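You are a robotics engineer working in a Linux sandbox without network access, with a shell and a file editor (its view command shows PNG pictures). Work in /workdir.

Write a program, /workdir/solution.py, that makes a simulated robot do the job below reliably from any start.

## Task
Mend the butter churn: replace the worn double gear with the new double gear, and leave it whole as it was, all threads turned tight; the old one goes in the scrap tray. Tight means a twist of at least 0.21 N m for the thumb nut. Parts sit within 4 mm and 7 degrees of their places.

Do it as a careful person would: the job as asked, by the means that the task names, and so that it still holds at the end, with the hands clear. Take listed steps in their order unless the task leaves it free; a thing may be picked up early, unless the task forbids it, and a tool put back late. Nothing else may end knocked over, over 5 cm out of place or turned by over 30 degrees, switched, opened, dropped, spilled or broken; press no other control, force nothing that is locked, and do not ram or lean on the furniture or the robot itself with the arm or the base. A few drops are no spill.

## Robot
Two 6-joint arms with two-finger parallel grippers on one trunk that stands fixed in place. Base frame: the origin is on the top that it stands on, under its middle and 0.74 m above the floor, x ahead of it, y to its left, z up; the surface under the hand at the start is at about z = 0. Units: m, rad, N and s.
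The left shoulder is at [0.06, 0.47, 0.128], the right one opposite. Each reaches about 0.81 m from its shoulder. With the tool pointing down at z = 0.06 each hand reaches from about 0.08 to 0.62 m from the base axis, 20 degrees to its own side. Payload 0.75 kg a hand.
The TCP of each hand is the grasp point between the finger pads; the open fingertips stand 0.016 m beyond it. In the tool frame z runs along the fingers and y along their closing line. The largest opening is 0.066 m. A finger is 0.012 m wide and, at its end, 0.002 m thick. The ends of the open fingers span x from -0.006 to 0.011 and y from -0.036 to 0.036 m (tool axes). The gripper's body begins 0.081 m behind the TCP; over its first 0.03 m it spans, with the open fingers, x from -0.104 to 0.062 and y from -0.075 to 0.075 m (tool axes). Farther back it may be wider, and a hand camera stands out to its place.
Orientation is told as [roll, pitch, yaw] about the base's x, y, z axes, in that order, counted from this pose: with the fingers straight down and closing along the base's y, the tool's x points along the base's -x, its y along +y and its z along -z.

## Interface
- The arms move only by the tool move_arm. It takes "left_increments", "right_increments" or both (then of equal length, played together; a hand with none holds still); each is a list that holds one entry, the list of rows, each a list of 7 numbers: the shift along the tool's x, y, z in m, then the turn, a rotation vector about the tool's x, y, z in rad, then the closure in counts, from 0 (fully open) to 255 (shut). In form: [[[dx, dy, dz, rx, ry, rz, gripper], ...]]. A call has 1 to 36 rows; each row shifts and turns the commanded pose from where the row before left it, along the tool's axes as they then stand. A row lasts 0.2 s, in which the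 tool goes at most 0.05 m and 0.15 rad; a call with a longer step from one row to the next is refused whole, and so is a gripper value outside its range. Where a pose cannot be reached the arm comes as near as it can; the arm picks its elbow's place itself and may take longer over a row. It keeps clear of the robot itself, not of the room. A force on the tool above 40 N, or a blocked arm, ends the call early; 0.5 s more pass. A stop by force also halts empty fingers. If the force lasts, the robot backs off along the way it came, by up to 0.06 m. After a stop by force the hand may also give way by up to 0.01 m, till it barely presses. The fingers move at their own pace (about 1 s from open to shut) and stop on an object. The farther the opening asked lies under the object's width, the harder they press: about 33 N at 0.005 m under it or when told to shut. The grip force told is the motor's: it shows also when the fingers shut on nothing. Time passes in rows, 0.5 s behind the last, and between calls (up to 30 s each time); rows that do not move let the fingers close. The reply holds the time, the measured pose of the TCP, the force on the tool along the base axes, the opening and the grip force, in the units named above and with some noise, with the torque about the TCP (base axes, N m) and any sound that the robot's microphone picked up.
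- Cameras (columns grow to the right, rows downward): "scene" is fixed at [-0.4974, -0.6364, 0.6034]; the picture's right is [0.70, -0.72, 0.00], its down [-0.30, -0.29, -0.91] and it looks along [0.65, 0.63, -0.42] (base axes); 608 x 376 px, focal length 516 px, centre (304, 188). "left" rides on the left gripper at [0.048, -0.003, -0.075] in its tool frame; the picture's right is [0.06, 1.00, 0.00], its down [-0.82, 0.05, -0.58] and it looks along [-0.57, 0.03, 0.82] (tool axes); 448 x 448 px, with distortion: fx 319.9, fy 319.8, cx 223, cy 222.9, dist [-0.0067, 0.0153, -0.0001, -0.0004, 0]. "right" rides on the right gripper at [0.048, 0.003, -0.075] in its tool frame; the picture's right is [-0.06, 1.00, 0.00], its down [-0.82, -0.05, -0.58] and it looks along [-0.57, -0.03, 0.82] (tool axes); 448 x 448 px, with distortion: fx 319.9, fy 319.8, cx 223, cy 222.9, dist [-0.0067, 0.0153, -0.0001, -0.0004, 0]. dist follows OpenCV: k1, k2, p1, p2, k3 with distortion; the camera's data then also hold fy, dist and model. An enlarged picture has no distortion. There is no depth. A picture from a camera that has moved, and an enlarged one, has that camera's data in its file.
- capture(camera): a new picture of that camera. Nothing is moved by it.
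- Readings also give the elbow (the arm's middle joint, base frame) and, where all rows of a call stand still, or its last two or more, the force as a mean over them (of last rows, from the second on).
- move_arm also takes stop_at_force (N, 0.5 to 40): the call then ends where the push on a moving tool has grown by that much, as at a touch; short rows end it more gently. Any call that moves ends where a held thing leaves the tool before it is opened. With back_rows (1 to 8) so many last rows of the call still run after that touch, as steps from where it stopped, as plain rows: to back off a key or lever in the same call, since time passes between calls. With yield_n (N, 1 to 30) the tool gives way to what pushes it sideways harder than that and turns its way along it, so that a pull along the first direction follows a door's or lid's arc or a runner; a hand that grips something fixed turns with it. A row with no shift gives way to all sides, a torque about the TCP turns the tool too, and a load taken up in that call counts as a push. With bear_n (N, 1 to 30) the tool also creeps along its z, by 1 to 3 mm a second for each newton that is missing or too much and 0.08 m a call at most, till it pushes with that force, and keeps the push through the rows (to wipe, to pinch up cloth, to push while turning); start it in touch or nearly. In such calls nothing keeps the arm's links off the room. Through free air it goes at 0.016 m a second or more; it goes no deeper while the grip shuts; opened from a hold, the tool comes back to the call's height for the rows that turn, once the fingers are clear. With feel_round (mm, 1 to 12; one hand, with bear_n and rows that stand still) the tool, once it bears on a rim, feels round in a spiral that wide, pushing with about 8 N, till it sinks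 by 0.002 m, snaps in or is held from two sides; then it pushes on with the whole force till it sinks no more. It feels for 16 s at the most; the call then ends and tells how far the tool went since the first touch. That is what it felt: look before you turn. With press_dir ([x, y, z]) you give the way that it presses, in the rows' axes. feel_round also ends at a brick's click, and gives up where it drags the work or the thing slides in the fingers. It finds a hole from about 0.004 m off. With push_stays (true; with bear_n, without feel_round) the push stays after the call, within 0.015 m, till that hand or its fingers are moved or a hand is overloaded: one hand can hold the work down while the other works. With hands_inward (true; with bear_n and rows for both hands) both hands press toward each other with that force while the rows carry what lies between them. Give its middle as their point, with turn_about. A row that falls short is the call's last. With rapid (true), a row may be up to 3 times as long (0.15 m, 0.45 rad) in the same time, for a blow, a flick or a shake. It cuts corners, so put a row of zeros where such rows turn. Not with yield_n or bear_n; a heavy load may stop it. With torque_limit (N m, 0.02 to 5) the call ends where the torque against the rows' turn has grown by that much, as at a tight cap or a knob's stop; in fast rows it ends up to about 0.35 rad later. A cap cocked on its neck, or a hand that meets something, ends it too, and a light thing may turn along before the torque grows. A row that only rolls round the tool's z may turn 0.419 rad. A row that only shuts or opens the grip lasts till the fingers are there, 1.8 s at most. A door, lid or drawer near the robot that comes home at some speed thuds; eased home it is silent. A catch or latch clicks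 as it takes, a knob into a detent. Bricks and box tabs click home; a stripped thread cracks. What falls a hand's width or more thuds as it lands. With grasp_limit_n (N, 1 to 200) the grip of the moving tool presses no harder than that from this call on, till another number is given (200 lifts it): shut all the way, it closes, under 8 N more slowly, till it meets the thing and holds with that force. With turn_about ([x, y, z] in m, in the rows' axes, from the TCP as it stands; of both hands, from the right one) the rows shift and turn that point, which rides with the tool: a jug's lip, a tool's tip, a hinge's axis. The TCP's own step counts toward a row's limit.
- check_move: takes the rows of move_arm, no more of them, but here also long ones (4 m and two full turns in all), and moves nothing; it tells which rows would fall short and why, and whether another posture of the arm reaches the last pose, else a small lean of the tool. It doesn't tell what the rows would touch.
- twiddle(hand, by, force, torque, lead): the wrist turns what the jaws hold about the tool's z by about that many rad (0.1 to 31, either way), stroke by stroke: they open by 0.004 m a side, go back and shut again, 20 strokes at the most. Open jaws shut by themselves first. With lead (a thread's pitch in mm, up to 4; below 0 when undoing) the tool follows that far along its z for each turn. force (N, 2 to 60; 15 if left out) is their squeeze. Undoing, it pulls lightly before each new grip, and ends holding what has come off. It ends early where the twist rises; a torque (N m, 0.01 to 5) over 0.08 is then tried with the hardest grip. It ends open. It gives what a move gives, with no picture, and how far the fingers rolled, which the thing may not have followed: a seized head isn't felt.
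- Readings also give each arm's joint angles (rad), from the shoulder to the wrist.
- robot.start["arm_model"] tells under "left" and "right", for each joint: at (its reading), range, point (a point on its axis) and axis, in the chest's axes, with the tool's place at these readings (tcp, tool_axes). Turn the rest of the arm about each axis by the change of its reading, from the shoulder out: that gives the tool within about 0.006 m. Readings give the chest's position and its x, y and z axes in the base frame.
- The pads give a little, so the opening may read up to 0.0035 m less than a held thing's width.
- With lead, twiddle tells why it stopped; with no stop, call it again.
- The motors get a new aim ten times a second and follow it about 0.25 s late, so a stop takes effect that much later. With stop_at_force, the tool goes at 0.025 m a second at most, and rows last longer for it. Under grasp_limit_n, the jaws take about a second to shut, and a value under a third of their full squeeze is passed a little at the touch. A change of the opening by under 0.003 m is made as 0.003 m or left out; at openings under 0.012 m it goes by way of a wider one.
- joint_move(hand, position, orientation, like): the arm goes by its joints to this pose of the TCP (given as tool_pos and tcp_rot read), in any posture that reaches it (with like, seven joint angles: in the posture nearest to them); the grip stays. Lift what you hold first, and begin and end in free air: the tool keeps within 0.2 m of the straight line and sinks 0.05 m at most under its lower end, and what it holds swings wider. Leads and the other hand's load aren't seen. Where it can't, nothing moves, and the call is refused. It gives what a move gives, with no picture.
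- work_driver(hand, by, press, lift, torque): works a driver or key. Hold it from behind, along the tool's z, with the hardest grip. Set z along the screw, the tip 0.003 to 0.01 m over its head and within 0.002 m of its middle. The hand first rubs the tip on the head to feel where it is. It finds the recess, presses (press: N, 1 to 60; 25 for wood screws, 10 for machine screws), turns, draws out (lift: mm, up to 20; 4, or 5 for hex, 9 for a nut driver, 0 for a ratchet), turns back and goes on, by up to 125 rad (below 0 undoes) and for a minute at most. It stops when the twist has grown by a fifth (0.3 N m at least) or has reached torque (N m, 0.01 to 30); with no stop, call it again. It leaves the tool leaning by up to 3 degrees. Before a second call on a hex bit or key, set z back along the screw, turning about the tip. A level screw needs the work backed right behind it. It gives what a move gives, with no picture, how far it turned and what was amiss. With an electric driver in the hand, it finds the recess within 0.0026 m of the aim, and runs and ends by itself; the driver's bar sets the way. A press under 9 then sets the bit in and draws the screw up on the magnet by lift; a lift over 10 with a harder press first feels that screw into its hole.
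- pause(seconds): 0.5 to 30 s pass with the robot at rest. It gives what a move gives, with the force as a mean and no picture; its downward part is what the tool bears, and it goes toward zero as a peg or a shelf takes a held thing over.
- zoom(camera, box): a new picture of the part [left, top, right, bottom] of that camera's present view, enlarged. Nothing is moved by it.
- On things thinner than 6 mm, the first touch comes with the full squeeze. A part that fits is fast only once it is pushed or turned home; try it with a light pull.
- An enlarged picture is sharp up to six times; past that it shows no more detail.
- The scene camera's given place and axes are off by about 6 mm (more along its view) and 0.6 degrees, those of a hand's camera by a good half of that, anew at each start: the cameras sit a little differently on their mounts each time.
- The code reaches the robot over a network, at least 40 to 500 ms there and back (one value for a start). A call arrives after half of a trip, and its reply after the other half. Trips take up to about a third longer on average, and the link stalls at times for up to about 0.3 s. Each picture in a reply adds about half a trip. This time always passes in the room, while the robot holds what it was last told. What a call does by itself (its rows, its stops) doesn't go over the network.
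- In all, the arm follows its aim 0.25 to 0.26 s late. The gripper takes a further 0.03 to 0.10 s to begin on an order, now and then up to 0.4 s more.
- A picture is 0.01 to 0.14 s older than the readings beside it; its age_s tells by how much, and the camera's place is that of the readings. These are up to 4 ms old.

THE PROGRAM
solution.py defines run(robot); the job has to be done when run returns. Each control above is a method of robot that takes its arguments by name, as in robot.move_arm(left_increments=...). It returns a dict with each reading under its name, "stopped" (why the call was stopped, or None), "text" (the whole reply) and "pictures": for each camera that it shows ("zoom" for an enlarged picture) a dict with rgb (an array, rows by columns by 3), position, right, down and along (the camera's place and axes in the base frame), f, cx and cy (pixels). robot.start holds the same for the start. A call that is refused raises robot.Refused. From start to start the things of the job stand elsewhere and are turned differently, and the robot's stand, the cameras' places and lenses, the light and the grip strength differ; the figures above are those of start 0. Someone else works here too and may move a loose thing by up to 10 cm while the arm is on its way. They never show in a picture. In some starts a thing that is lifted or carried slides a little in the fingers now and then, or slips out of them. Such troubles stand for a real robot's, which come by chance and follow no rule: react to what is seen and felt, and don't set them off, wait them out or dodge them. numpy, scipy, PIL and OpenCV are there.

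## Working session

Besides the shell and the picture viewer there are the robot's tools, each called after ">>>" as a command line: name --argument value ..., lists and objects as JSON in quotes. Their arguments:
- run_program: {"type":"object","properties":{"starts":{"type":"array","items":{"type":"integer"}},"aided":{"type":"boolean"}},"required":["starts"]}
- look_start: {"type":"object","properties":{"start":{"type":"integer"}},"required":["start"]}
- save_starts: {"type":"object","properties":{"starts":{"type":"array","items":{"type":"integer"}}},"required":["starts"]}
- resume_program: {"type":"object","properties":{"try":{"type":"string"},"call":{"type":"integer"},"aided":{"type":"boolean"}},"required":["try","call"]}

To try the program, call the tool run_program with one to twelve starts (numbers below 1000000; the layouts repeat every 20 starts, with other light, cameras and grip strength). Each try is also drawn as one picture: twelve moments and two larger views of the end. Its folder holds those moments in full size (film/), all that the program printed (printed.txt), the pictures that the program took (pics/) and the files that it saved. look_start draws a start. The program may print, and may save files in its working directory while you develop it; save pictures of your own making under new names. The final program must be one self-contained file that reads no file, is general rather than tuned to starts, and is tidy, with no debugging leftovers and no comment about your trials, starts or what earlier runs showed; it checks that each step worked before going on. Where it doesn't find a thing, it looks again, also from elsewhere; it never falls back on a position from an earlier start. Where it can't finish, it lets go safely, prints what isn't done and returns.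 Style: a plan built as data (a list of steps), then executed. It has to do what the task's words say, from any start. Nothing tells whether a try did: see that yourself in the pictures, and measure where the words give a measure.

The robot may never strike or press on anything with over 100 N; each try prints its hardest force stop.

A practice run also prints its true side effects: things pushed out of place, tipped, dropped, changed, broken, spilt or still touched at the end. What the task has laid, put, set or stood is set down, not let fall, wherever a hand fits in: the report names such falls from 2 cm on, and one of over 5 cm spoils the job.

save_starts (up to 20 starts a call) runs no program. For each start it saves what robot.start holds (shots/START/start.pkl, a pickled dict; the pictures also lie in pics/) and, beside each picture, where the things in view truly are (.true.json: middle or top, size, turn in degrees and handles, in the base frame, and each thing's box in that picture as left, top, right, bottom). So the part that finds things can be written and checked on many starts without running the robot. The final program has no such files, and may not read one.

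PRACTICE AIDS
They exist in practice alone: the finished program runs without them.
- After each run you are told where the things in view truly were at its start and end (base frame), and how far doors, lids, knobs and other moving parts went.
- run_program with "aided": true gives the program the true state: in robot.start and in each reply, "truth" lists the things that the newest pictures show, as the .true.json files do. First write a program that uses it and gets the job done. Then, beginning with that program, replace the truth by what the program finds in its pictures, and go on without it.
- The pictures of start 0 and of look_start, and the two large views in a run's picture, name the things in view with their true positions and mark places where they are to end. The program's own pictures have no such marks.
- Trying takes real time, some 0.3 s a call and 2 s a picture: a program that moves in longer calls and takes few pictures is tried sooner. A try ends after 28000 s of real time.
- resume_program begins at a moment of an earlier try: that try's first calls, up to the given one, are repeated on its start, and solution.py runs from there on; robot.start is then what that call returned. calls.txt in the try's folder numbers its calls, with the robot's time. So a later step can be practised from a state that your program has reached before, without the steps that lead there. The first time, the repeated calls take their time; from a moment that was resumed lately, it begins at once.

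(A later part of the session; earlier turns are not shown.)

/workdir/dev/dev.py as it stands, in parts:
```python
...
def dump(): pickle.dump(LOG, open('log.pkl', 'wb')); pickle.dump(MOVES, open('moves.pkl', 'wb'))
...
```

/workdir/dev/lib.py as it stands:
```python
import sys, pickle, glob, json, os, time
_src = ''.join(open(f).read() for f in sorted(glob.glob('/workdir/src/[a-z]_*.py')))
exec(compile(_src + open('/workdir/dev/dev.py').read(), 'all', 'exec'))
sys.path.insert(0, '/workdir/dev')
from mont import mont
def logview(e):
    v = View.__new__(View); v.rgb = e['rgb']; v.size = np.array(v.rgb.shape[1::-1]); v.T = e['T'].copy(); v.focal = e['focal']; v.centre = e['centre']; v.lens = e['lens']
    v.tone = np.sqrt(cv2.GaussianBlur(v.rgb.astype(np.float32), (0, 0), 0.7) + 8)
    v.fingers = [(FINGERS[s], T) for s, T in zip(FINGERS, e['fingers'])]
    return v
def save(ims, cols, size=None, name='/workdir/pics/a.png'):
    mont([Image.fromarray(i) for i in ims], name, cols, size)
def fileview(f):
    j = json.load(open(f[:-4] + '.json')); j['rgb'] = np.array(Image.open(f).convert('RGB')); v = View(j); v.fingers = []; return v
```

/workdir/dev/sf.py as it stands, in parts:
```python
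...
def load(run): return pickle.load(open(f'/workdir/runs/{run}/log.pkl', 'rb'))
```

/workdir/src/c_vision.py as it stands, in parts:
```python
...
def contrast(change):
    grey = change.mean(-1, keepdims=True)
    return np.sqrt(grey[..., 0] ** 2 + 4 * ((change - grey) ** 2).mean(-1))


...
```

```bash
cd /workdir && cat runs/014_start2/out.txt | cut -c1-250 | head -150; cat shots/2/pics/*scene*.true.json | python3 -c "import json,sys; d=json.load(sys.stdin); [print(x) for x in (d if isinstance(d,list) else d.get('things',d))]"
```

```text
fingers 0.9916317991631799 [-1.66  4.89  1.35 -0.29  0.15 -0.43]
  see v0 sc 0.84 n 477 change [21.25  3.74 -4.48 -2.03 -5.18  1.11] level [-0.02 -0.   -0.03]
  see v1 sc 0.90 n 668 change [ 0.18 -0.15  0.53 -0.01 -0.15 -0.06] level [ 0.2  -0.   -0.06]
  see v2 sc 0.79 n 547 change [-0.64 -1.27 -2.18 -0.42  0.32 -0.11] level [-0.77 -0.01 -0.05]
  see v3 sc 0.84 n 441 change [-0.77  0.33  0.14 -0.04 -0.02  0.01] level [-0.08 -0.01 -0.03]
bias [-0.   -0.6  -0.4   5.57  0.96  0.95] [-0.02  0.3  -0.06 -0.25 -0.09  0.03]
== cap
  see cap above sc 0.91 n 225 change [ 0.71 -0.22 -0.16  0.2   0.03  0.25] level [-0.17  0.17 -0.01]
  see cap near sc 0.92 n 232 change [ 0.13  0.42  0.02 -0.7   0.15 -0.02] level [-0.13 -0.47  0.12]
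  see cap at sc 0.92 n 246 change [ 0.19 -0.21  0.03 -0.03 -0.03 -0.  ] level [-0.09 -0.45  0.07]
   miss [ 0.11 -0.19 -1.4  -0.53  0.21  0.02]
gripped r t 26.9 p [189.77 -87.91 221.13] F [-0.9 -1.1  0.4] M [-0.01 -0.01 -0.02] w 21.1 gf 32.8 lead [0.2  1.16 0.98]  
lifted r t 28.0 p [189.67 -88.25 230.73] F [-1.5 -2.8 -2. ] M [ 0.13 -0.01  0.02] w 21.1 gf 33.1 lead [0.26 1.34 1.5 ]  
  see cap lifted sc 0.94 n 220 change [-0.12  0.16 -0.35 -0.38  0.01 -0.04] level [-0.41 -0.79  0.07]
over spot r t 34.9 p [ 172.26 -329.37   39.28] F [0.8 0.1 0.5] M [-0.02  0.05 -0.02] w 21.1 gf 32.8 lead [-1.43 -1.51 -2.03]  
low r t 36.1 p [ 170.07 -330.04   26.02] F [-0.2  0.3  0.1] M [-0.06  0.05  0.  ] w 21.1 gf 32.9 lead [-1.71 -1.59 -1.85]  
down r t 37.9 p [ 170.06 -329.32   18.73] F [0.2 0.8 0.1] M [ 0.1  -0.08  0.05] w 21.1 gf 33.0 lead [0. 0. 0.] stopped in row 6 (right hand): the force on the tool changed by as much as was asked; the commanded pose now lies on the row's line, as far
   bottom z 0.4547132958525463
[('new double gear', [0.271, 0.092, 0.011], -134.0, 0), ('crank cap', [0.174, -0.342, 0.008], -110.0, 0)] [ 170.32 -332.11    0.45] calls 36
== crank
  see crank above sc 0.86 n 397 change [ 0.03 -0.32  0.6   1.03 -0.4  -0.21] level [ 0.18  0.17 -0.25]
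  see crank near sc 0.88 n 490 change [-0.09 -0.56 -0.19 -0.08 -0.25 -0.13] level [ 0.02  0.04 -0.41]
  see crank at sc 0.90 n 493 change [0.29 0.33 0.19 0.08 0.1  0.03] level [ 0.19  0.1  -0.28]
   miss [-0.75 -0.81 -0.25  0.11 -0.07  0.19]
gripped r t 54.7 p [191.62 -93.15 206.67] F [-0.7 -2.3  0.2] M [ 0.07  0.03 -0.01] w 22.4 gf 32.9 lead [ 0.19  0.98 -1.76]  
lifted r t 56.6 p [191.08 -92.86 234.11] F [-1.2 -2.3 -2.1] M [0.09 0.05 0.01] w 22.4 gf 32.8 lead [ 0.52  0.87 -0.11]  
  see crank lifted sc 0.87 n 424 change [-0.07 -0.05  0.06 -0.06  0.02  0.07] level [ 0.23  0.03 -0.22]
over spot r t 63.7 p [ 237.24 -358.83   43.67] F [ 0.3  0.  -0.1] M [-0.03  0.05 -0.01] w 22.4 gf 33.2 lead [-2.03 -1.19 -2.67]  
low r t 65.0 p [ 235.42 -359.81   28.28] F [0.1 0.8 0.8] M [-0.07  0.03 -0.01] w 22.4 gf 32.9 lead [-2.09 -1.24 -2.49]  
down r t 66.9 p [ 235.58 -359.68   21.26] F [0.5 0.  1. ] M [ 0.04 -0.12 -0.02] w 22.4 gf 33.7 lead [0. 0. 0.] stopped in row 6 (right hand): the force on the tool changed by as much as was asked; the commanded pose now lies on the row's line, as far
   bottom z 1.8083453013950403
[('new double gear', [0.271, 0.092, 0.011], -134.0, 0), ('churn crank', [0.24, -0.369, 0.021], -30.0, 0), ('crank cap', [0.174, -0.342, 0.008], -110.0, 0)] [ 233.15 -361.28    1.81] calls 61
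== collar
  see collar above sc 0.91 n 301 change [-0.31  0.14 -0.68  0.01  0.3   0.31] level [-0.39  0.04  0.07]
  see collar near sc 0.89 n 310 change [ 0.27 -0.03  0.2  -0.08 -0.05 -0.01] level [-0.17 -0.04  0.01]
  see collar at sc 0.90 n 321 change [ 0.21 -0.1   0.12 -0.04 -0.05 -0.02] level [-0.04 -0.07 -0.04]
   miss [ 0.41 -0.4   0.47  0.36  0.06  0.1 ]
gripped r t 81.4 p [189.17 -89.26 195.84] F [-0.2  0.3  1.9] M [ 0.    0.07 -0.01] w 28.9 gf 33.1 lead [-0.17  0.15 -0.97]  
lifted r t 83.9 p [189.24 -89.21 231.25] F [-0.2 -1.6 -1.9] M [ 0.07 -0.06  0.01] w 28.9 gf 32.9 lead [0.08 0.9  0.58]  
  see collar lifted sc 0.96 n 254 change [-0.35  0.09 -0.02  0.27  0.08  0.04] level [-0.06  0.19  0.03]
over spot r t 90.1 p [ 203.46 -282.65   43.08] F [ 0.8 -0.1  0.6] M [-0.03  0.01  0.02] w 28.9 gf 33.0 lead [-1.   -0.52 -2.06]  
low r t 91.6 p [ 197.98 -281.31   25.22] F [0.  0.3 0.8] M [-0.05  0.04 -0.03] w 28.9 gf 33.1 lead [-0.11 -0.15 -1.49]  
down r t 93.2 p [ 197.46 -282.41   18.53] F [ 1.1  1.  -0.2] M [ 0.05 -0.09  0.02] w 28.9 gf 33.3 lead [0. 0. 0.] stopped in row 5 (right hand): the force on the tool changed by as much as was asked; the commanded pose now lies on the row's line, as 
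   bottom z 0.6715625479770775
[('new double gear', [0.271, 0.092, 0.011], -134.0, 0), ('crank collar', [0.203, -0.296, 0.005], -109.0, 0), ('churn crank', [0.24, -0.369, 0.021], -30.0, 0), ('crank cap', [0.174, -0.342, 0.008], -110.0, 0)] [ 197.33 -284.94    0.67] calls 84
== nut0
  see nut0 above sc 0.93 n 198 change [-0.42 -0.12  0.83 -0.04 -0.31 -0.32] level [ 0.66  0.14 -0.26]
  see nut0 near sc 0.92 n 217 change [ 0.05 -0.38 -0.19  0.07  0.07 -0.19] level [ 0.46  0.19 -0.18]
  see nut0 at sc 0.86 n 217 change [ 0.06  0.34 -0.76  0.    0.05  0.01] level [-0.24  0.18 -0.13]
   miss [ 1.2  -0.64  1.23 -0.06  0.23 -0.36]
   break r t 112.8 p [200.19 -19.01 200.28] F [0.4 3.7 1.8] M [-0.05  0.09 -0.13] w 28.7 gf 33.2 lead [ 1.2  -1.11 -3.72]  
   break r t 113.6 p [200.19 -18.91 200.28] F [0.4 3.8 3.4] M [-0.07  0.18 -0.12] w 28.5 gf 32.9 lead [ 1.2  -1.21 -3.72]  
   break r t 114.5 p [200.19 -18.9  200.29] F [-0.3  3.3  3.7] M [-0.04  0.19 -0.1 ] w 28.5 gf 33.6 lead [ 1.2  -1.21 -3.72]  
   break r t 115.4 p [200.09 -18.9  200.31] F [-0.1  3.3  3.8] M [-0.06  0.26 -0.11] w 28.5 gf 32.7 lead [ 1.31 -1.21 -3.72]  
   break r t 116.2 p [200.09 -18.9  200.32] F [0.1 3.2 5.3] M [-0.09  0.27 -0.11] w 28.5 gf 33.2 lead [ 1.31 -1.21 -3.72]  
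   break r t 117.1 p [199.99 -18.91 200.3 ] F [-0.3  3.6  3.2] M [-0.01  0.27 -0.09] w 28.5 gf 33.1 lead [ 1.41 -1.21 -3.72]  
   break r t 118.0 p [199.99 -18.91 200.29] F [0.7 3.8 3.4] M [-0.09  0.22 -0.07] w 28.5 gf 32.9 lead [ 1.41 -1.21 -3.72]  
   break r t 118.8 p [199.89 -18.91 200.28] F [-0.5  3.4  3.9] M [-0.06  0.27 -0.05] w 28.5 gf 33.2 lead [ 1.51 -1.21 -3.72]  
   stroke r t 122.3 p [201.6  -19.07 201.26] F [ 1.2  3.6 -1.9] M [-0.01  0.06 -0.04] w 28.3 gf 33.3 lead [-0.33 -0.98 -3.63]  
   stroke r t 132.4 p [201.6  -19.42 203.52] F [-0.2  0.  -0.9] M [-0.09  0.06 -0.03] w 28.3 gf 32.5 lead [-1.53  0.71 -1.19]  
   stroke r t 142.5 p [202.19 -19.08 204.87] F [ 2.2  5.6 -5.1] M [ 0.08  0.16 -0.05] w 28.1 gf 33.3 lead [-1.1  -0.15  1.23]  
   stroke r t 152.6 p [200.99 -20.5  203.03] F [1.3 2.7 4.2] M [-0.05  0.17 -0.03] w 28.1 gf 33.2 lead [-0.82  0.87 -2.05]  
   stroke r t 162.8 p [200.79 -20.68 207.72] F [-1.8 -3.6 -1.7] M [ 0.03  0.12 -0.08] w 28.3 gf 32.7 lead [-0.31  0.82 -3.1 ]  
   stroke r t 172.8 p [201.78 -19.46 208.93] F [ 1.2 -1.2  0.6] M [0.09 0.08 0.  ] w 28.3 gf 33.1 lead [-1.7   0.82 -3.46]  
   stroke r t 182.8 p [201.09 -20.09 208.28] F [1.3 3.8 2. ] M [-0.06 -0.03 -0.01] w 28.7 gf 33.2 lead [-1.08  0.06  1.09]  
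gripped r t 182.8 p [201.09 -20.09 208.28] F [1.3 3.8 2. ] M [-0.06 -0.03 -0.01] w 28.7 gf 33.2 lead [-1.08  0.06  1.09]  
lifted r t 184.2 p [200.92 -21.35 226.19] F [-2.1 -4.  -2.3] M [ 0.06 -0.01  0.02] w 28.7 gf 32.7 lead [-0.64  1.58 -1.1 ]  
  see nut0 lifted sc 0.80 n 437 change [ 0.   -0.1  -0.14 -0.45 -0.11  0.18] level [-0.36 -0.2  -0.16]
over spot r t 193.0 p [   1.24 -286.34   49.7 ] F [-0.8  0.6  1.7] M [-0.08 -0.05 -0.01] w 28.7 gf 32.9 lead [-0.64  2.23  0.2 ]  
low r t 194.4 p [   1.83 -285.12   28.52] F [-0.4  0.2  0. ] M [-0.07  0.   -0.02] w 28.7 gf 33.0 lead [-0.58  1.95  0.14]  
down r t 196.1 p [   2.41 -288.16   21.71] F [-0.6  0.5  1.6] M [ 0.09 -0.02  0.04] w 28.7 gf 32.7 lead [0. 0. 0.] stopped in row 5 (right hand): the force on the tool changed by as much as was asked; the commanded pose now lies on the row's line, as
   bottom z -1.5651527127725773
[('new double gear', [0.271, 0.092, 0.011], -134.0, 0), ('churn crank', [0.24, -0.369, 0.021], -30.0, 0), ('crank cap', [0.174, -0.342, 0.008], -110.0, 0), ('thumb nut', [0.011, -0.291, 0.008], -109.0, 0), ('gingerbread wall', [0.44, 0.575, 0.045], 9
== nut1
  see nut1 above sc 0.87 n 494 change [0.25 0.   0.73 0.33 0.01 0.1 ] level [ 0.32  0.11 -0.14]
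  see nut1 near sc 0.84 n 481 change [-0.02  0.23 -0.37  0.35 -0.15 -0.17] level [-0.06  0.42 -0.28]
  see nut1 at sc 0.84 n 488 change [ 0.24  0.14 -0.05  0.03 -0.1  -0.11] level [-0.13  0.43 -0.36]
   miss [0.71 0.2  1.11 0.13 0.12 0.18]
   break r t 216.3 p [ 178.   -160.67  200.76] F [0.1 1.6 3.3] M [-0.12  0.08 -0.14] w 28.3 gf 33.6 lead [ 0.18 -1.26  0.36]  
   break r t 217.2 p [ 178.01 -160.56  200.78] F [-0.6  2.5  2.6] M [-0.13  0.04 -0.09] w 28.3 gf 33.3 lead [ 0.18 -1.36  0.36]  
   break r t 218.0 p [ 178.01 -160.58  200.66] F [0.1 2.  3.9] M [-0.11  0.11 -0.11] w 28.3 gf 32.9 lead [ 0.18 -1.36  0.46]  
   break r t 218.9 p [ 178.02 -160.57  200.66] F [-0.5  2.7  3.4] M [-0.09  0.06 -0.11] w 28.3 gf 33.0 lead [ 0.18 -1.36  0.46]  
   break r t 219.8 p [ 177.92 -160.56  200.69] F [0.  3.1 2.5] M [-0.09  0.12 -0.07] w 28.3 gf 32.7 lead [ 0.28 -1.36  0.46]  
   break r t 220.6 p [ 177.83 -160.57  200.77] F [0.9 3.1 0.7] M [-0.01  0.16 -0.04] w 28.3 gf 32.8 lead [ 0.39 -1.36  0.36]  
   break r t 221.5 p [ 177.83 -160.55  200.8 ] F [ 1.5  4.3 -0.8] M [ 0.03  0.11 -0.04] w 28.3 gf 33.5 lead [ 0.39 -1.36  0.36]  
   break r t 222.4 p [ 177.73 -160.57  200.77] F [-0.1  1.4  0. ] M [ 0.06  0.12 -0.04] w 28.3 gf 32.6 lead [ 0.49 -1.36  0.36]  
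   stroke r t 225.8 p [ 180.07 -160.85  201.27] F [ 3.3  6.4 -3.7] M [ 0.09  0.07 -0.06] w 28.1 gf 33.3 lead [-1.95 -0.96  0.96]  
   stroke r t 236.2 p [ 179.01 -162.83  202.28] F [-2.2 -4.5  2.5] M [-0.15  0.11 -0.03] w 29.1 gf 33.1 lead [-0.12  2.43  0.17]  
   stroke r t 246.1 p [ 179.85 -161.21  202.51] F [ 3.3  5.5 -1. ] M [ 0.08  0.1  -0.06] w 28.3 gf 32.7 lead [-2.57 -0.99  0.14]  
   stroke r t 256.2 p [ 178.9  -162.61  203.34] F [-0.3 -1.6 -0.6] M [ 0.04 -0.02 -0.03] w 28.1 gf 32.7 lead [-1.09  1.72  0.24]  
   stroke r t 266.4 p [ 178.87 -162.78  205.2 ] F [ 0.2  0.5 -4.7] M [-0.14 -0.09 -0.05] w 28.1 gf 33.2 lead [-1.13  1.5   1.24]  
   stroke r t 276.3 p [ 179.47 -162.22  206.73] F [ 2.8  3.9 -3.8] M [-0.03  0.1  -0.01] w 28.1 gf 32.8 lead [-1.92 -0.01  0.34]  
   stroke r t 286.5 p [ 179.35 -162.47  206.81] F [ 0.7 -1.7 -0.1] M [-0.08 -0.02  0.01] w 28.3 gf 32.8 lead [-1.51  2.75  0.64]  
gripped r t 286.5 p [ 179.35 -162.47  206.81] F [ 0.7 -1.7 -0.1] M [-0.08 -0.02  0.01] w 28.3 gf 32.8 lead [-1.51  2.75  0.64]  
lifted r t 288.1 p [ 178.67 -161.57  223.47] F [ 1.2 -1.  -1.8] M [ 0.05 -0.04  0.03] w 28.3 gf 33.3 lead [0.28 0.02 3.85]  
  see nut1 lifted sc 0.84 n 316 change [ 0.55 -1.14  0.89 -0.26  0.1  -0.27] level [ 0.72  0.15 -0.23]
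over spot r t 297.4 p [  63.28 -297.96   47.72] F [ 0.7  0.6 -0.1] M [-0.06 -0.02 -0.01] w 28.3 gf 32.5 lead [0.13 2.45 0.44]  
low r t 298.8 p [  60.51 -296.5    27.58] F [-0.3  0.   0.6] M [-0.07  0.02 -0.02] w 28.3 gf 33.4 lead [0.04 1.73 0.28]  
down r t 300.5 p [  60.12 -298.52   19.91] F [ 0.5 -0.8  5.5] M [ 0.06 -0.1  -0.01] w 28.1 gf 32.6 lead [0. 0. 0.] stopped in row 5 (right hand): the force on the tool changed by as much as was asked; the commanded pose now lies on the row's line, as
   bottom z -2.6671500229919904
[('new double gear', [0.271, 0.092, 0.011], -134.0, 0), ('crank collar', [0.203, -0.296, 0.005], -109.0, 0), ('churn crank', [0.24, -0.369, 0.021], -30.0, 0), ('crank cap', [0.174, -0.342, 0.008], -110.0, 0), ('thumb nut', [0.011, -0.291, 0.008], -10
== bridge
  see bridge above sc 0.92 n 331 change [-0.48  0.32 -1.    0.13  0.18  0.55] level [-0.26  0.26 -0.05]
  see bridge near sc 0.89 n 359 change [ 0.25  0.33  0.02 -0.36  0.03  0.02] level [-0.23 -0.09 -0.02]
  see bridge at sc 0.87 n 372 change [ 0.   -0.29 -0.08  0.23 -0.16  0.05] level [-0.29  0.12 -0.18]
   miss [ 3.04 -0.85 -2.39 -0.81  0.14 -0.57]
gripped r t 316.1 p [189.71 -89.95 181.12] F [-1.4 -1.9  0. ] M [ 0.04  0.03 -0.03] w 35.3 gf 33.1 lead [1.74 1.34 1.14]  
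lifted r t 319.2 p [189.9  -88.39 232.11] F [-0.3 -2.8 -3. ] M [0.06 0.   0.05] w 35.3 gf 33.0 lead [ 0.16 -0.19  4.13]  
  see bridge lifted sc 0.96 n 116 change [-0.27 -0.14  0.07  0.69  0.01  0.5 ] level [-0.22  0.82 -0.16]
over spot r t 327.2 p [   4.17 -209.75   61.37] F [ 0.   0.4 -0.6] M [-0.08 -0.03 -0.03] w 35.3 gf 32.9 lead [-0.86  2.34 -0.16]  
low r t 328.4 p [   1.28 -201.83   45.73] F [-0.5  0.4 -0.7] M [-0.07 -0.01 -0.05] w 35.3 gf 33.2 lead [-0.38  1.43 -0.23]  
down r t 330.3 p [   0.76 -203.51   37.57] F [-0.7  2.   2.9] M [-0.05 -0.05  0.  ] w 35.3 gf 32.9 lead [0. 0. 0.] stopped in row 6 (right hand): the force on the tool changed by as much as was asked; the commanded pose now lies on the row's line, as
   bottom z -1.8644528460213805
[('new double gear', [0.271, 0.092, 0.011], -134.0, 0), ('gear bridge', [0.014, -0.208, 0.018], 5.0, 0), ('churn crank', [0.24, -0.369, 0.021], -30.0, 0), ('crank cap', [0.174, -0.342, 0.008], -110.0, 0), ('thumb nut', [0.068, -0.303, 0.008], -111.0,
== cgear
  see cgear above sc 0.97 n 171 change [-0.45  0.55 -0.08 -0.87  0.03 -0.9 ] level [-0.29 -0.05 -0.13]
  see cgear near sc 0.97 n 170 change [ 0.71 -0.23  0.11  0.21 -0.14 -0.05] level [-0.18  0.16 -0.27]
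  see cgear at sc 0.95 n 173 change [ 0.06  0.15  0.01 -0.08  0.12 -0.02] level [-0.16  0.08 -0.14]
   miss [ 0.35 -0.67 -2.26 -0.29  0.14  0.12]
gripped r t 349.2 p [189.95 -90.02 185.61] F [-0.6 -2.9 -0.5] M [0.07 0.01 0.05] w 16.9 gf 33.0 lead [-0.25  0.89  0.1 ]  
lifted r t 350.9 p [189.76 -89.27 203.54] F [-0.3 -1.  -3.3] M [ 0.11 -0.03 -0.03] w 16.9 gf 33.3 lead [0.07 0.09 4.02]  
  see cgear lifted sc 0.96 n 143 change [-0.39  0.01 -0.05 -0.11 -0.07  0.02] level [-0.2  -0.03 -0.21]
over spot r t 357.2 p [ 125.57 -293.72   58.  ] F [ 1.2  0.4 -0.5] M [-0.08  0.02  0.05] w 16.9 gf 33.1 lead [-0.01  2.57  0.31]  
low r t 358.7 p [ 123.09 -290.94   37.6 ] F [-0.2  0.  -0.3] M [-0.07  0.03 -0.05] w 16.9 gf 33.3 lead [0.45 2.37 0.14]  
down r t 360.1 p [ 122.24 -293.68   31.41] F [0.  1.6 1.3] M [0.1  0.11 0.01] w 16.9 gf 33.5 lead [0. 0. 0.] stopped in row 4 (right hand): the force on the tool changed by as much as was asked; the commanded pose now lies on the row's line, as far a
   bottom z -0.328585977950685
[('new double gear', [0.271, 0.092, 0.011], -134.0, 0), ('crank gear', [0.129, -0.305, 0.029], -101.0, 0), ('gear bridge', [0.014, -0.208, 0.018], 5.0, 0), ('churn crank', [0.24, -0.369, 0.021], -30.0, 0), ('crank cap', [0.174, -0.342, 0.008], -110.0
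== worn
  see worn above sc 0.84 n 514 change [ 0.21 -0.76 -0.19  0.05 -0.32  0.16] level [-0.4   0.   -0.49]
  see worn near sc 0.84 n 599 change [-0.04  0.07  0.29 -0.11  0.08 -0.15] level [-0.12 -0.11 -0.38]
  see worn at sc 0.82 n 586 change [ 0.46  0.29 -0.08  0.03  0.01  0.02] level [-0.2  -0.08 -0.36]
   miss [ 0.39 -1.02 -0.21 -0.3   0.12 -0.46]
gripped r t 378.4 p [160.62 -88.2  171.51] F [-0.5 -0.4  0.4] M [ 0.04 -0.02  0.  ] w 22.2 gf 32.5 lead [0.36 1.15 3.93]  
lifted r t 380.3 p [160.51 -87.28 196.96] F [-0.9 -0.9 -2.3] M [ 0.06 -0.04  0.  ] w 22.2 gf 33.1 lead [0.21 0.14 2.9 ]  
  see worn lifted sc 0.85 n 564 change [-0.39  0.11  0.09 -0.01  0.02  0.07] level [-0.12 -0.08 -0.32]
over spot r t 389.1 p [ -49.42 -292.05   56.18] F [-0.5  0.3  0.7] M [-0.04  0.02  0.03] w 22.2 gf 33.2 lead [-1.24  2.14  0.22]  
low r t 391.0 p [ -57.14 -287.     33.45] F [ 1.8 -2.   0.6] M [-0.05 -0.03 -0.03] w 22.2 gf 33.1 lead [-0.65  1.12  0.03]  
down r t 392.8 p [ -59.83 -282.14   27.86] F [-0.5  1.3  2.8] M [-0.09  0.09 -0.03] w 22.2 gf 33.1 lead [0. 0. 0.] stopped in row 6 (right hand): the force on the tool changed by as much as was asked; the commanded pose now lies on the row's line, as
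   bottom z -2.0269315142473694
[('new double gear', [0.271, 0.092, 0.011], -134.0, 0), ('crank gear', [0.129, -0.305, 0.029], -101.0, 0), ('gear bridge', [0.014, -0.208, 0.018], 5.0, 0), ('crank collar', [0.203, -0.296, 0.005], -109.0, 0), ('churn crank', [0.24, -0.369, 0.021], -3
  see bare0 sc 0.92 n 263 change [-0.2  -0.07  0.46  0.03  0.26  0.25] level [ 0.33 -0.05 -0.06]
  see bare1 sc 0.93 n 434 change [ 0.23  0.73  0.91 -0.13 -0.64 -0.1 ] level [ 1.23 -0.19 -0.67]
  see bare2 sc 0.91 n 279 change [-0.27 -0.65 -1.59  0.2   0.88 -0.09] level [-0.34  0.01  0.2 ]
  see bare3 sc 0.88 n 280 change [ 0.92  0.03 -0.39  0.1  -0.12 -0.29] level [-0.51  0.11  0.07]
bias [-0.   -0.65 -0.34  5.8   0.99  0.95] [ 0.22  0.9  -0.22 -0.04 -0.02  0.03]
{'name': 'churn frame', 'centre': [0.204, -0.103, 0.096], 'size': [0.194, 0.136, 0.191], 'yaw': -101.0, 'tilt': 0, 'foot_top_z': [0.0, 0.191], 'box': [287, 214, 328, 260]}
{'name': 'churn jar', 'centre': [0.204, -0.103, 0.078], 'size': [0.1, 0.1, 0.111], 'yaw': -101.0, 'tilt': 0, 'foot_top_z': [0.022, 0.133], 'box': [300, 213, 330, 246]}
{'name': 'churn paddle', 'centre': [0.204, -0.103, 0.094], 'size': [0.069, 0.069, 0.135], 'yaw': -101.0, 'tilt': 0, 'foot_top_z': [0.027, 0.162], 'box': [306, 215, 321, 243]}
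{'name': 'gear plate', 'centre': [0.204, -0.103, 0.148], 'size': [0.17, 0.112, 0.028], 'yaw': -101.0, 'tilt': 0, 'foot_top_z': [0.134, 0.162], 'box': [298, 206, 332, 217]}
{'name': 'new double gear', 'centre': [0.271, 0.092, 0.011], 'size': [0.043, 0.043, 0.022], 'yaw': -134.0, 'tilt': 0, 'foot_top_z': [0.0, 0.022], 'box': [297, 228, 305, 235]}
{'name': 'crank gear', 'centre': [0.204, -0.103, 0.183], 'size': [0.047, 0.047, 0.057], 'yaw': -101.0, 'tilt': 0, 'foot_top_z': [0.154, 0.211], 'box': [309, 201, 320, 207]}
{'name': 'gear bridge', 'centre': [0.204, -0.103, 0.16], 'size': [0.17, 0.036, 0.036], 'yaw': -101.0, 'tilt': 0, 'foot_top_z': [0.142, 0.178], 'box': [304, 196, 327, 214]}
{'name': 'churn crank', 'centre': [0.209, -0.104, 0.208], 'size': [0.025, 0.09, 0.042], 'yaw': -101.0, 'tilt': 0, 'foot_top_z': [0.187, 0.229], 'box': [303, 181, 329, 196]}
{'name': 'crank cap', 'centre': [0.204, -0.103, 0.211], 'size': [0.022, 0.022, 0.015], 'yaw': -101.0, 'tilt': 0, 'foot_top_z': [0.203, 0.218], 'box': [312, 185, 318, 191]}
{'name': 'thumb nut', 'centre': [0.191, -0.174, 0.186], 'size': [0.03, 0.03, 0.015], 'yaw': -101.0, 'tilt': 0, 'foot_top_z': [0.178, 0.193], 'box': [318, 196, 328, 203]}
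{'name': 'worn double gear', 'centre': [0.172, -0.097, 0.153], 'size': [0.043, 0.043, 0.022], 'yaw': -101.0, 'tilt': 0, 'foot_top_z': [0.142, 0.164], 'box': [300, 202, 312, 211]}
{'name': 'leaflet', 'centre': [0.428, -0.292, 0.133], 'size': [0.42, 0.193, 0.265], 'yaw': -89.0, 'tilt': 0, 'foot_top_z': [0.0, 0.265], 'box': [343, 165, 477, 280]}
{'name': 'window gable', 'centre': [0.32, 0.575, 0.073], 'size': [0.158, 0.007, 0.125], 'yaw': 90.0, 'tilt': 0, 'foot_top_z': [0.01, 0.135], 'box': [251, 179, 267, 208]}
{'name': 'door gable', 'centre': [0.38, 0.575, 0.073], 'size': [0.158, 0.007, 0.125], 'yaw': 90.0, 'tilt': 0, 'foot_top_z': [0.01, 0.135], 'box': [263, 178, 279, 207]}
{'name': 'gingerbread wall', 'centre': [0.44, 0.575, 0.045], 'size': [0.12, 0.007, 0.07], 'yaw': 90.0, 'tilt': 0, 'foot_top_z': [0.01, 0.08], 'box': [275, 186, 289, 205]}
{'name': 'biscuit rack', 'centre': [0.41, 0.575, 0.011], 'size': [0.15, 0.23, 0.022], 'yaw': 90.0, 'tilt': 0, 'foot_top_z': [0.0, 0.022], 'box': [247, 198, 302, 212]}
```

View /workdir/start0/pics/000_scene.png

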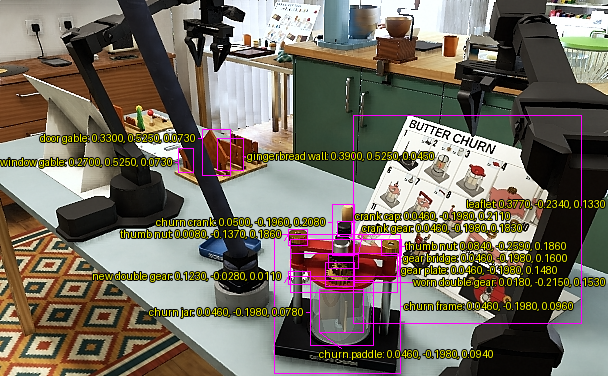

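```bash
cd /workdir && cat > dev/lay.py <<'EOF'
import json, glob, pickle, numpy as np
L={}
for s in range(20):
    things={}
    for f in glob.glob(f'/workdir/shots/{s}/pics/*.true.json'):
        d=json.load(open(f)); d=d if isinstance(d,list) else d.get('things',d)
        for x in d:
            if 'centre' in x: things[(x['name'],tuple(x['centre']))]=x
    L[s]=list(things.values())
    st=pickle.load(open(f'/workdir/shots/{s}/start.pkl','rb'))
    skip=('churn jar','churn paddle','gear plate','crank gear','gear bridge','churn crank','crank cap','thumb nut','worn double gear','crank collar','window gable','door gable','gingerbread wall')
    print(s, ' | '.join('%s %.3f %.3f y%d'%(x['name'],x['centre'][0],x['centre'][1],x['yaw']) for x in sorted(L[s],key=lambda x:x['name']) if x['name'] not in skip), '| L',np.round(st['left_tool_pos'],2),'R',np.round(st['right_tool_pos'],2), np.round(st['chest position'],3))
pickle.dump(L,open('/workdir/dev/layouts.pkl','wb'))
EOF
python3 dev/lay.py; cat dev/t9.py dev/mont.py
```

```text
0 churn frame 0.046 -0.198 y-58 | leaflet 0.377 -0.234 y-99 | new double gear 0.123 -0.028 y51 | L [0.3  0.47 0.33] R [ 0.28 -0.31  0.34] [ 0.    -0.     0.128]
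1 churn frame 0.180 -0.143 y-122 | new double gear 0.153 0.102 y-78 | small gear 0.181 -0.143 y-122 | L [0.3  0.47 0.32] R [ 0.26 -0.33  0.38] [0.    0.    0.128]
2 biscuit rack 0.410 0.575 y90 | churn frame 0.204 -0.103 y-101 | leaflet 0.428 -0.292 y-89 | new double gear 0.271 0.092 y-134 | L [0.3  0.47 0.33] R [ 0.32 -0.27  0.34] [-0.     0.     0.128]
3 churn frame 0.128 -0.230 y-29 | new double gear 0.296 0.005 y-115 | small gear 0.128 -0.230 y-29 | L [0.3  0.47 0.33] R [ 0.28 -0.31  0.34] [-0.    -0.     0.128]
4 churn frame 0.027 -0.202 y-74 | leaflet 0.380 -0.319 y-78 | new double gear 0.166 0.026 y-160 | L [0.3  0.47 0.33] R [ 0.29 -0.39  0.34] [-0.     0.     0.128]
5 churn frame 0.053 -0.173 y-82 | leaflet 0.297 -0.260 y-85 | new double gear 0.150 0.097 y165 | L [0.3  0.47 0.33] R [ 0.33 -0.36  0.34] [0.    0.    0.128]
6 churn frame 0.199 -0.152 y-80 | leaflet 0.437 -0.266 y-102 | new double gear 0.218 0.282 y123 | L [0.3  0.47 0.33] R [ 0.28 -0.39  0.34] [0.    0.    0.128]
7 churn frame 0.155 -0.159 y-128 | new double gear 0.292 0.142 y-144 | L [0.3  0.47 0.33] R [ 0.26 -0.39  0.34] [-0.     0.     0.128]
8 churn frame 0.182 -0.007 y-48 | leaflet 0.478 -0.194 y-82 | new double gear 0.360 0.127 y-111 | scrap tray 0.056 0.250 y-73 | L [0.31 0.18 0.34] R [ 0.27 -0.11  0.33] [-0.    -0.     0.128]
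9 churn frame 0.134 -0.216 y-139 | new double gear 0.242 0.062 y-98 | L [0.3  0.47 0.33] R [ 0.25 -0.33  0.34] [-0.    -0.     0.128]
10 churn frame 0.143 -0.241 y-132 | leaflet 0.398 -0.276 y-91 | new double gear 0.213 -0.001 y-13 | L [0.3  0.47 0.33] R [ 0.29 -0.42  0.34] [-0.     0.     0.128]
11 churn frame 0.154 -0.033 y-89 | new double gear 0.173 0.126 y-125 | small gear 0.154 -0.033 y-89 | L [0.3  0.47 0.33] R [ 0.3  -0.18  0.34] [-0.     0.     0.128]
12 biscuit rack 0.410 0.575 y90 | churn frame 0.132 -0.213 y-21 | new double gear 0.114 0.107 y140 | L [0.3  0.47 0.35] R [ 0.32 -0.46  0.36] [-0.    -0.     0.128]
13 churn frame 0.156 -0.223 y-70 | leaflet 0.412 -0.281 y-86 | new double gear 0.091 -0.029 y-17 | L [0.3  0.47 0.33] R [ 0.33 -0.37  0.34] [0.    0.    0.128]
14 churn frame 0.091 -0.206 y-35 | leaflet 0.391 -0.305 y-93 | new double gear 0.111 0.035 y-29 | L [0.3  0.47 0.32] R [ 0.24 -0.34  0.38] [0.    0.    0.128]
15 churn frame 0.144 -0.185 y-46 | leaflet 0.433 -0.196 y-95 | new double gear 0.125 0.109 y56 | L [0.3  0.47 0.33] R [ 0.27 -0.32  0.37] [-0.    -0.     0.128]
16 churn frame 0.064 -0.240 y-73 | new double gear 0.221 0.149 y24 | L [0.3  0.47 0.33] R [ 0.3  -0.36  0.34] [-0.    -0.     0.128]
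17 churn frame 0.112 -0.230 y-71 | leaflet 0.436 -0.205 y-99 | new double gear 0.142 0.153 y-140 | L [0.3  0.47 0.33] R [ 0.29 -0.31  0.34] [-0.    -0.     0.128]
18 churn frame 0.081 -0.226 y-71 | leaflet 0.393 -0.214 y-92 | new double gear 0.041 0.159 y152 | L [0.3  0.47 0.33] R [ 0.27 -0.36  0.34] [0.    0.    0.128]
19 biscuit rack 0.360 0.525 y90 | churn frame 0.092 -0.194 y-115 | leaflet 0.424 -0.348 y-83 | new double gear 0.224 0.085 y153 | L [0.3  0.47 0.33] R [ 0.3  -0.42  0.34] [-0.     0.     0.128]
exec(open('/workdir/dev/lib.py').read())
L = pickle.load(open(sys.argv[1]+'/log.pkl','rb'))
want=sys.argv[4:]
ims=[e['rgb'] for w in want for e in L if e['tag']==w]
if not ims: print([e['tag'] for e in L])
else: save(ims,int(sys.argv[2]),int(sys.argv[3]))
import sys
from PIL import Image, ImageDraw
def mont(files, out, cols=3, size=None, label=True):
    ims=[Image.open(f).convert('RGB') if isinstance(f,str) else f for f in files]
    if size: ims=[im.resize((size, int(size*im.size[1]/im.size[0])), Image.LANCZOS) for im in ims]
    W=max(i.size[0] for i in ims); H=max(i.size[1] for i in ims)
    rows=(len(ims)+cols-1)//cols
    o=Image.new('RGB',(W*cols,H*rows))
    for k,im in enumerate(ims):
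        o.paste(im,((k%cols)*W,(k//cols)*H))
        if label and isinstance(files[k],str): ImageDraw.Draw(o).text(((k%cols)*W+3,(k//cols)*H+3),files[k].split('/')[-1],fill=(0,255,0))
    o.save(out)
if __name__=='__main__':
    cols=int(sys.argv[1]); size=int(sys.argv[2])
    mont(sys.argv[3:], '/workdir/pics/a.png', cols, size or None)
```

```bash
cd /workdir && sed -n '36,70p' runs/017_start8/out.txt | cut -c1-75; python3 - <<'EOF'
import pickle
st=pickle.load(open('/workdir/shots/8/start.pkl','rb'))
print(st.keys()); print(st['arm_model']['right']); print(st['text'][:1500])
EOF
```

```text
0.2 90
     right hand would fall short: row 31, 32, 33, 34 (row 31: the arm would
     right hand would fall short: row 22, 23, 24, 25, 26, 27, 28, 29, 30, 3
     right hand would fall short: row 22, 23, 24, 25, 26, 27, 28, 29, 30, 3
     right hand would fall short: row 30, 31, 32, 33, 34 (row 30: the arm w
     every row is in reach
     every row is in reach
     every row is in reach
0.2 0
     right hand would fall short: row 30, 31, 32, 33, 34 (row 30: the arm w
     right hand would fall short: row 26, 27, 28, 29, 30, 31, 32, 33, 34 (r
     right hand would fall short: row 25, 26, 27, 28, 29, 30, 31, 32, 33, 3
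     right hand would fall short: row 32, 33, 34 (row 32: the arm would mee
     every row is in reach
     every row is in reach
     every row is in reach
0.2 -90
     right hand would fall short: row 31, 32, 33, 34 (row 31: the arm would
     right hand would fall short: row 29, 30, 31, 32, 33, 34 (row 29: the a
     right hand would fall short: row 27, 28, 29, 30, 31, 32, 33, 34 (row 2
     right hand would fall short: row 30, 31, 32, 33, 34 (row 30: the arm w
     None
     every row is in reach
     every row is in reach
0.2 180
     right hand would fall short: row 33, 34 (row 33: the arm would meet th
     right hand would fall short: row 26, 27, 28, 29, 30, 31, 32, 33, 34 (r
     right hand would fall short: row 25, 26, 27, 28, 29, 30, 31, 32, 33, 3
     right hand would fall short: row 31, 32, 33, 34 (row 31: the arm would
     right hand would fall short: row 31, 32, 33, 34 (row 31: the arm would
     every row is in reach
     every row is in reach
dict_keys(['stopped', 'text', 'clock', 'left_tool_pos', 'left_tcp_rot', 'left_contact_force', 'left_moment', 'left_gripper_width', 'left_grip_force', 'left_joint angles', 'left_elbow', 'right_tool_pos', 'right_tcp_rot', 'right_contact_force', 'right_moment', 'right_gripper_width', 'right_grip_force', 'right_joint angles', 'right_elbow', 'chest position', 'chest axes', 'pictures', 'arm_model'])
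{'at': [1.04824, 0.32097, 0.0, 0.76219, -0.00017, 2.07432, 1.04266], 'range': [[-3.05433, 3.05433], [-1.81514, 1.22173], [0.0, 0.0], [0.03491, 3.10669], [-3.05433, 3.05433], [-1.8326, 2.19911], [-3.05433, 3.05433]], 'point': [[0.06, -0.47, -0.048], [0.06, -0.47, 0.0], [0.06, -0.47, 0.0], [0.1354, -0.339, 0.2659], [0.2236, -0.1859, 0.3596], [0.2677, -0.1093, 0.4065], [0.2669, -0.1108, 0.3017]], 'axis': [[0.0, 0.0, 1.0], [-0.8666, 0.499, 0.0], [0.0, 0.0, 0.0], [-0.8666, 0.499, 0.0], [0.4409, 0.7656, 0.4685], [-0.8665, 0.4991, -0.0002], [-0.0078, -0.0139, -0.9999]], 'slides': [False, False, False, False, False, False, False], 'tcp': [0.2662, -0.1121, 0.2067], 'tool_axes': [[-1.0, -0.0046, 0.0071], [-0.0047, 0.9999, -0.0139], [-0.007, -0.0139, -0.9999]]}
clock: 0.0
left_tool_pos: [0.3073, 0.1765, 0.3352]
left_tcp_rot: [0.012, 0.007, -0.004]
left_contact_force: [0.4, -0.4, 0.5]
left_moment: [0.01, -0.01, -0.02]
left_gripper_width: 0.0659
left_grip_force: 0.0
left_joint angles: [0.871, 0.18, 0.0, 0.97, -0.002, 2.005, 0.866]
left_elbow: [0.1321, 0.3842, 0.4119]
right_tool_pos: [0.2663, -0.1121, 0.3347]
right_tcp_rot: [-0.014, 0.007, 0.005]
right_contact_force: [-0.8, -0.8, -0.2]
right_moment: [0.05, 0.04, -0.03]
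right_gripper_width: 0.0659
right_grip_force: 0.0
right_joint angles: [1.049, 0.321, 0.0, 0.763, 0.0, 2.073, 1.042]
right_elbow: [0.135, -0.3391, 0.3941]
chest position: [-0.0, -0.0, 0.1281]
chest axes: [[1.0, -0.0002, 0.0], [0.0002, 1.0, 0.0], [0.0, 0.0, 1.0]]
```

```bash
cd /workdir && python3 dev/t9.py runs/017_start24 4 400 survey && cp pics/a.png pics/b.png && python3 dev/t9.py runs/017_start8 4 400 survey
```

```text
(no output)
```

View /workdir/pics/b.png

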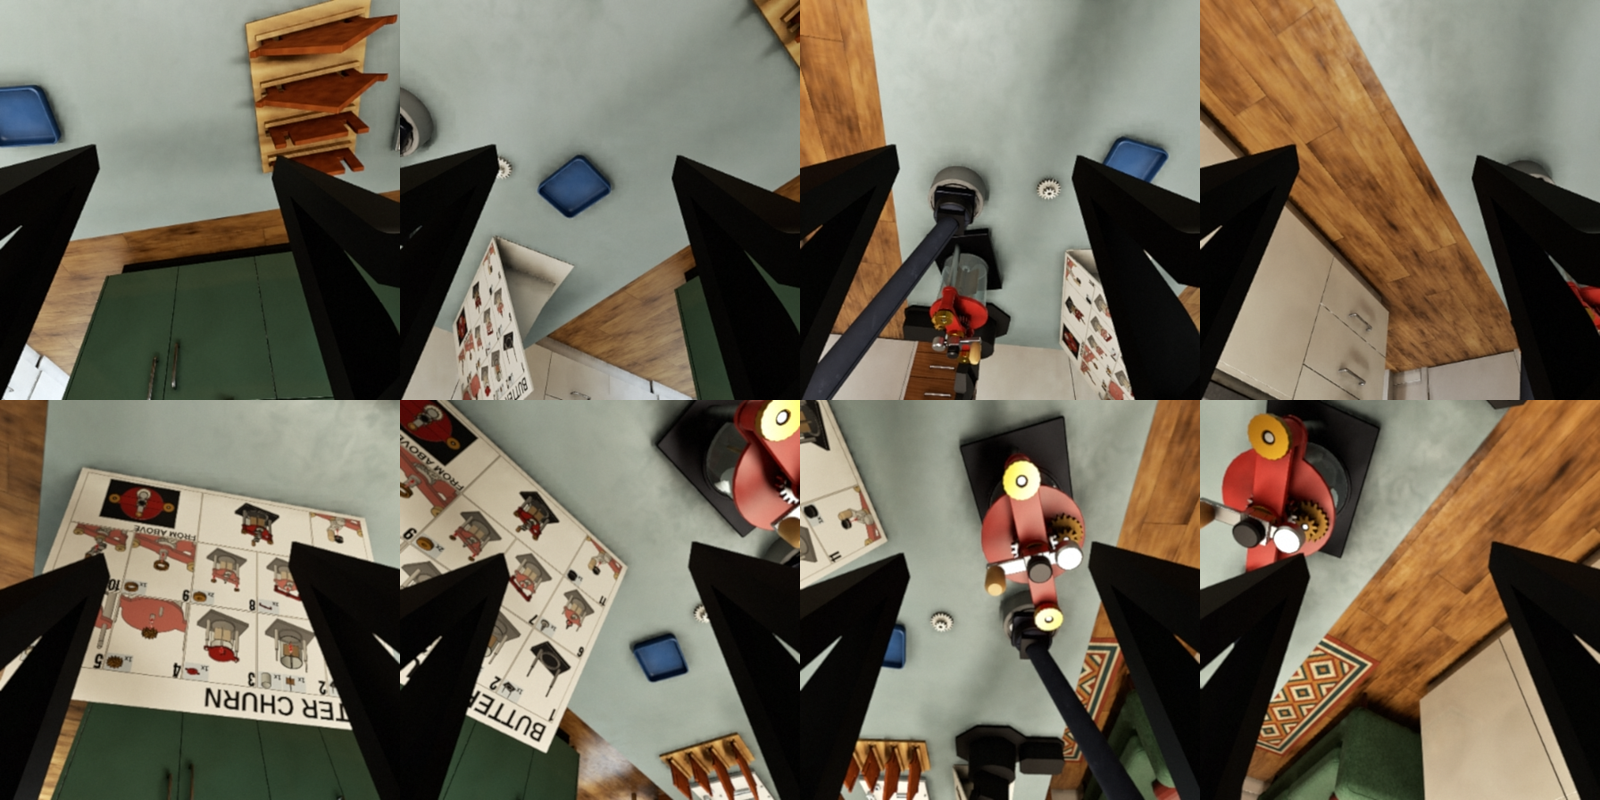

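```bash
cd /workdir && grep -o "stopped in row.*" runs/014_start2/out.txt | head -1; grep -h -o "stopped.*" runs/*/out.txt runs/*/printed.txt | cut -c1-400 | sed 's/[0-9]\+/N/g' | sort | uniq -c | sort -rn | head; cat > dev/r1.py <<'EOF'
exec(open('/workdir/dev/lib.py').read())
ims=[]
def feats(v):
    f=cv2.GaussianBlur(v.rgb.astype(np.float32),(0,0),2)+6
    L=np.log(f); ch=np.dstack([L[...,0]-L[...,1], L[...,2]-L[...,1]])
    t=v.tone.mean(-1); g=np.hypot(cv2.Sobel(t,-1,1,0,scale=1/8),cv2.Sobel(t,-1,0,1,scale=1/8))
    return ch,L.mean(-1),g
for s in range(20):
    for side in ('left',):
        v=fileview(f'/workdir/shots/{s}/pics/000_{side}.png')
        ims.append(v.rgb)
save(ims,7,230)
EOF
python3 dev/r1.py
```

```text
stopped in row 6 (right hand): the force on the tool changed by as much as was asked; the commanded pose now lies on the row's line, as far along as the tool got ["stopped in row 6 (right hand): the force on the tool changed by as much as was asked; the commanded pose now lies on the row's line, as far along as the tool got"]
     25 stopped in row N (right hand): the force on the tool changed by as much as was asked; the commanded pose now lies on the row's line, as far along as the tool got ["stopped in row N (right hand): the force on the tool changed by as much as was asked; the commanded pose now lies on the row's line, as far along as the tool got"]
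      2 stopped in row N (right hand): the force on the tool passed its limit at N N (the readings are from after the stop); the commanded pose is now the measured one ['stops so far: N, the hardest at N N', 'stopped in row N (right hand): the force on the tool passed its limit at N N (the readings are from after the stop); the commanded pose is now the measured one']
      2 stopped in row N (right hand): the force on the tool changed by as much as was asked; the commanded pose now lies on the row's line, as far along as the tool got ['stops so far: N, the hardest at N N', "stopped in row N (right hand): the force on the tool changed by as much as was asked; the commanded pose now lies on the row's line, as far along as the tool got"]
      1 stopped': None, 'text': 'every row is in reach', 'every row is in reach': ''}
      1 stopped', 'text', 'clock', 'left_tool_pos', 'left_tcp_rot', 'left_contact_force', 'left_mean force', 'left_moment', 'left_gripper_width', 'left_grip_force', 'left_joint angles', 'left_elbow', 'right_tool_pos', 'right_tcp_rot', 'right_contact_force', 'right_mean force', 'right_moment', 'right_gripper_width', 'right_grip_force', 'right_joint angles', 'right_elbow', 'chest position', 'chest axes', 'f
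      1 stopped', 'text', 'clock', 'left_tool_pos', 'left_tcp_rot', 'left_contact_force', 'left_mean force', 'left_moment', 'left_gripper_width', 'left_grip_force', 'left_joint angles', 'left_elbow', 'right_tool_pos', 'right_tcp_rot', 'right_contact_force', 'right_mean force', 'right_moment', 'right_gripper_width', 'right_grip_force', 'right_joint angles', 'right_elbow', "right joints allow a turn about t
      1 stopped')
```

View /workdir/pics/a.png

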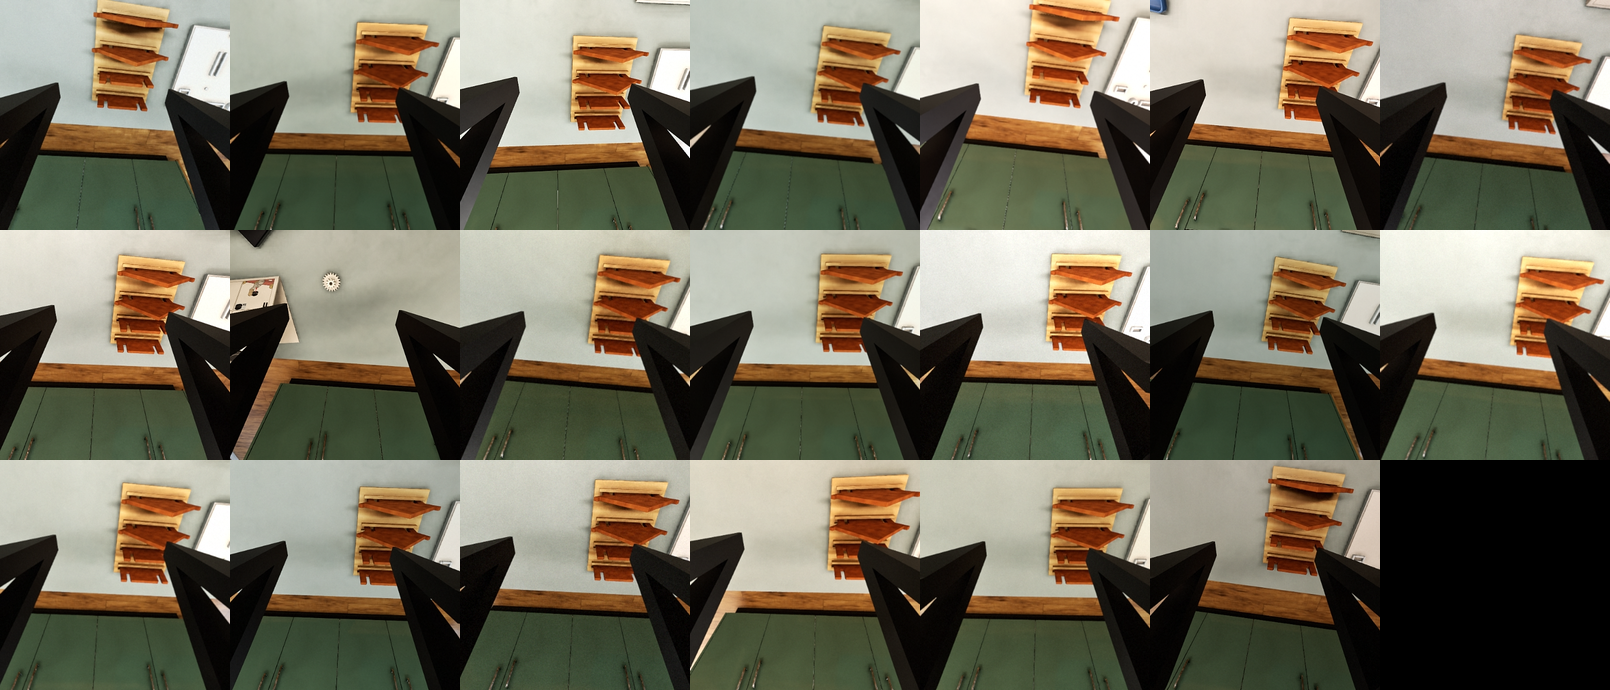

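```bash
cd /workdir && cat > dev/r1.py <<'EOF'
exec(open('/workdir/dev/lib.py').read())
def patches(v):
    light = np.log(cv2.GaussianBlur(v.rgb.astype(np.float32), (0, 0), 1.2) + 12)
    dx, dy = (cv2.Sobel(light, -1, *o, scale=1/8) for o in ((1,0),(0,1)))
    g = np.hypot(contrast(dx), contrast(dy))
    smooth = cv2.morphologyEx(((g < .014) & (light.mean(-1) > 4)).astype(np.uint8), cv2.MORPH_OPEN, np.ones((5,5)))
    n, lab = cv2.connectedComponents(smooth, connectivity=4)
    cast = light[..., [0, 2]] - light[..., [1]]
    return lab, cast, g
ims=[]
for s in range(0,20):
    v=fileview(f'/workdir/shots/{s}/pics/000_right.png'); lab,cast,g=patches(v)
    im=v.rgb.copy(); rng=np.random.default_rng(0); out=[]
    for k in range(1,lab.max()+1):
        m=lab==k
        if m.sum()>1200:
            im[m]=im[m]*.5+rng.uniform(0,127,3); c=np.median(cast[m],0); y,x=np.argwhere(m).mean(0)
            cv2.putText(im,'%d %d'%tuple(c*100),(int(x)-30,int(y)),0,.6,(0,0,0),2)
    ims.append(im)
save(ims,5,320)
EOF
python3 dev/r1.py
```

```text
(no output)
```

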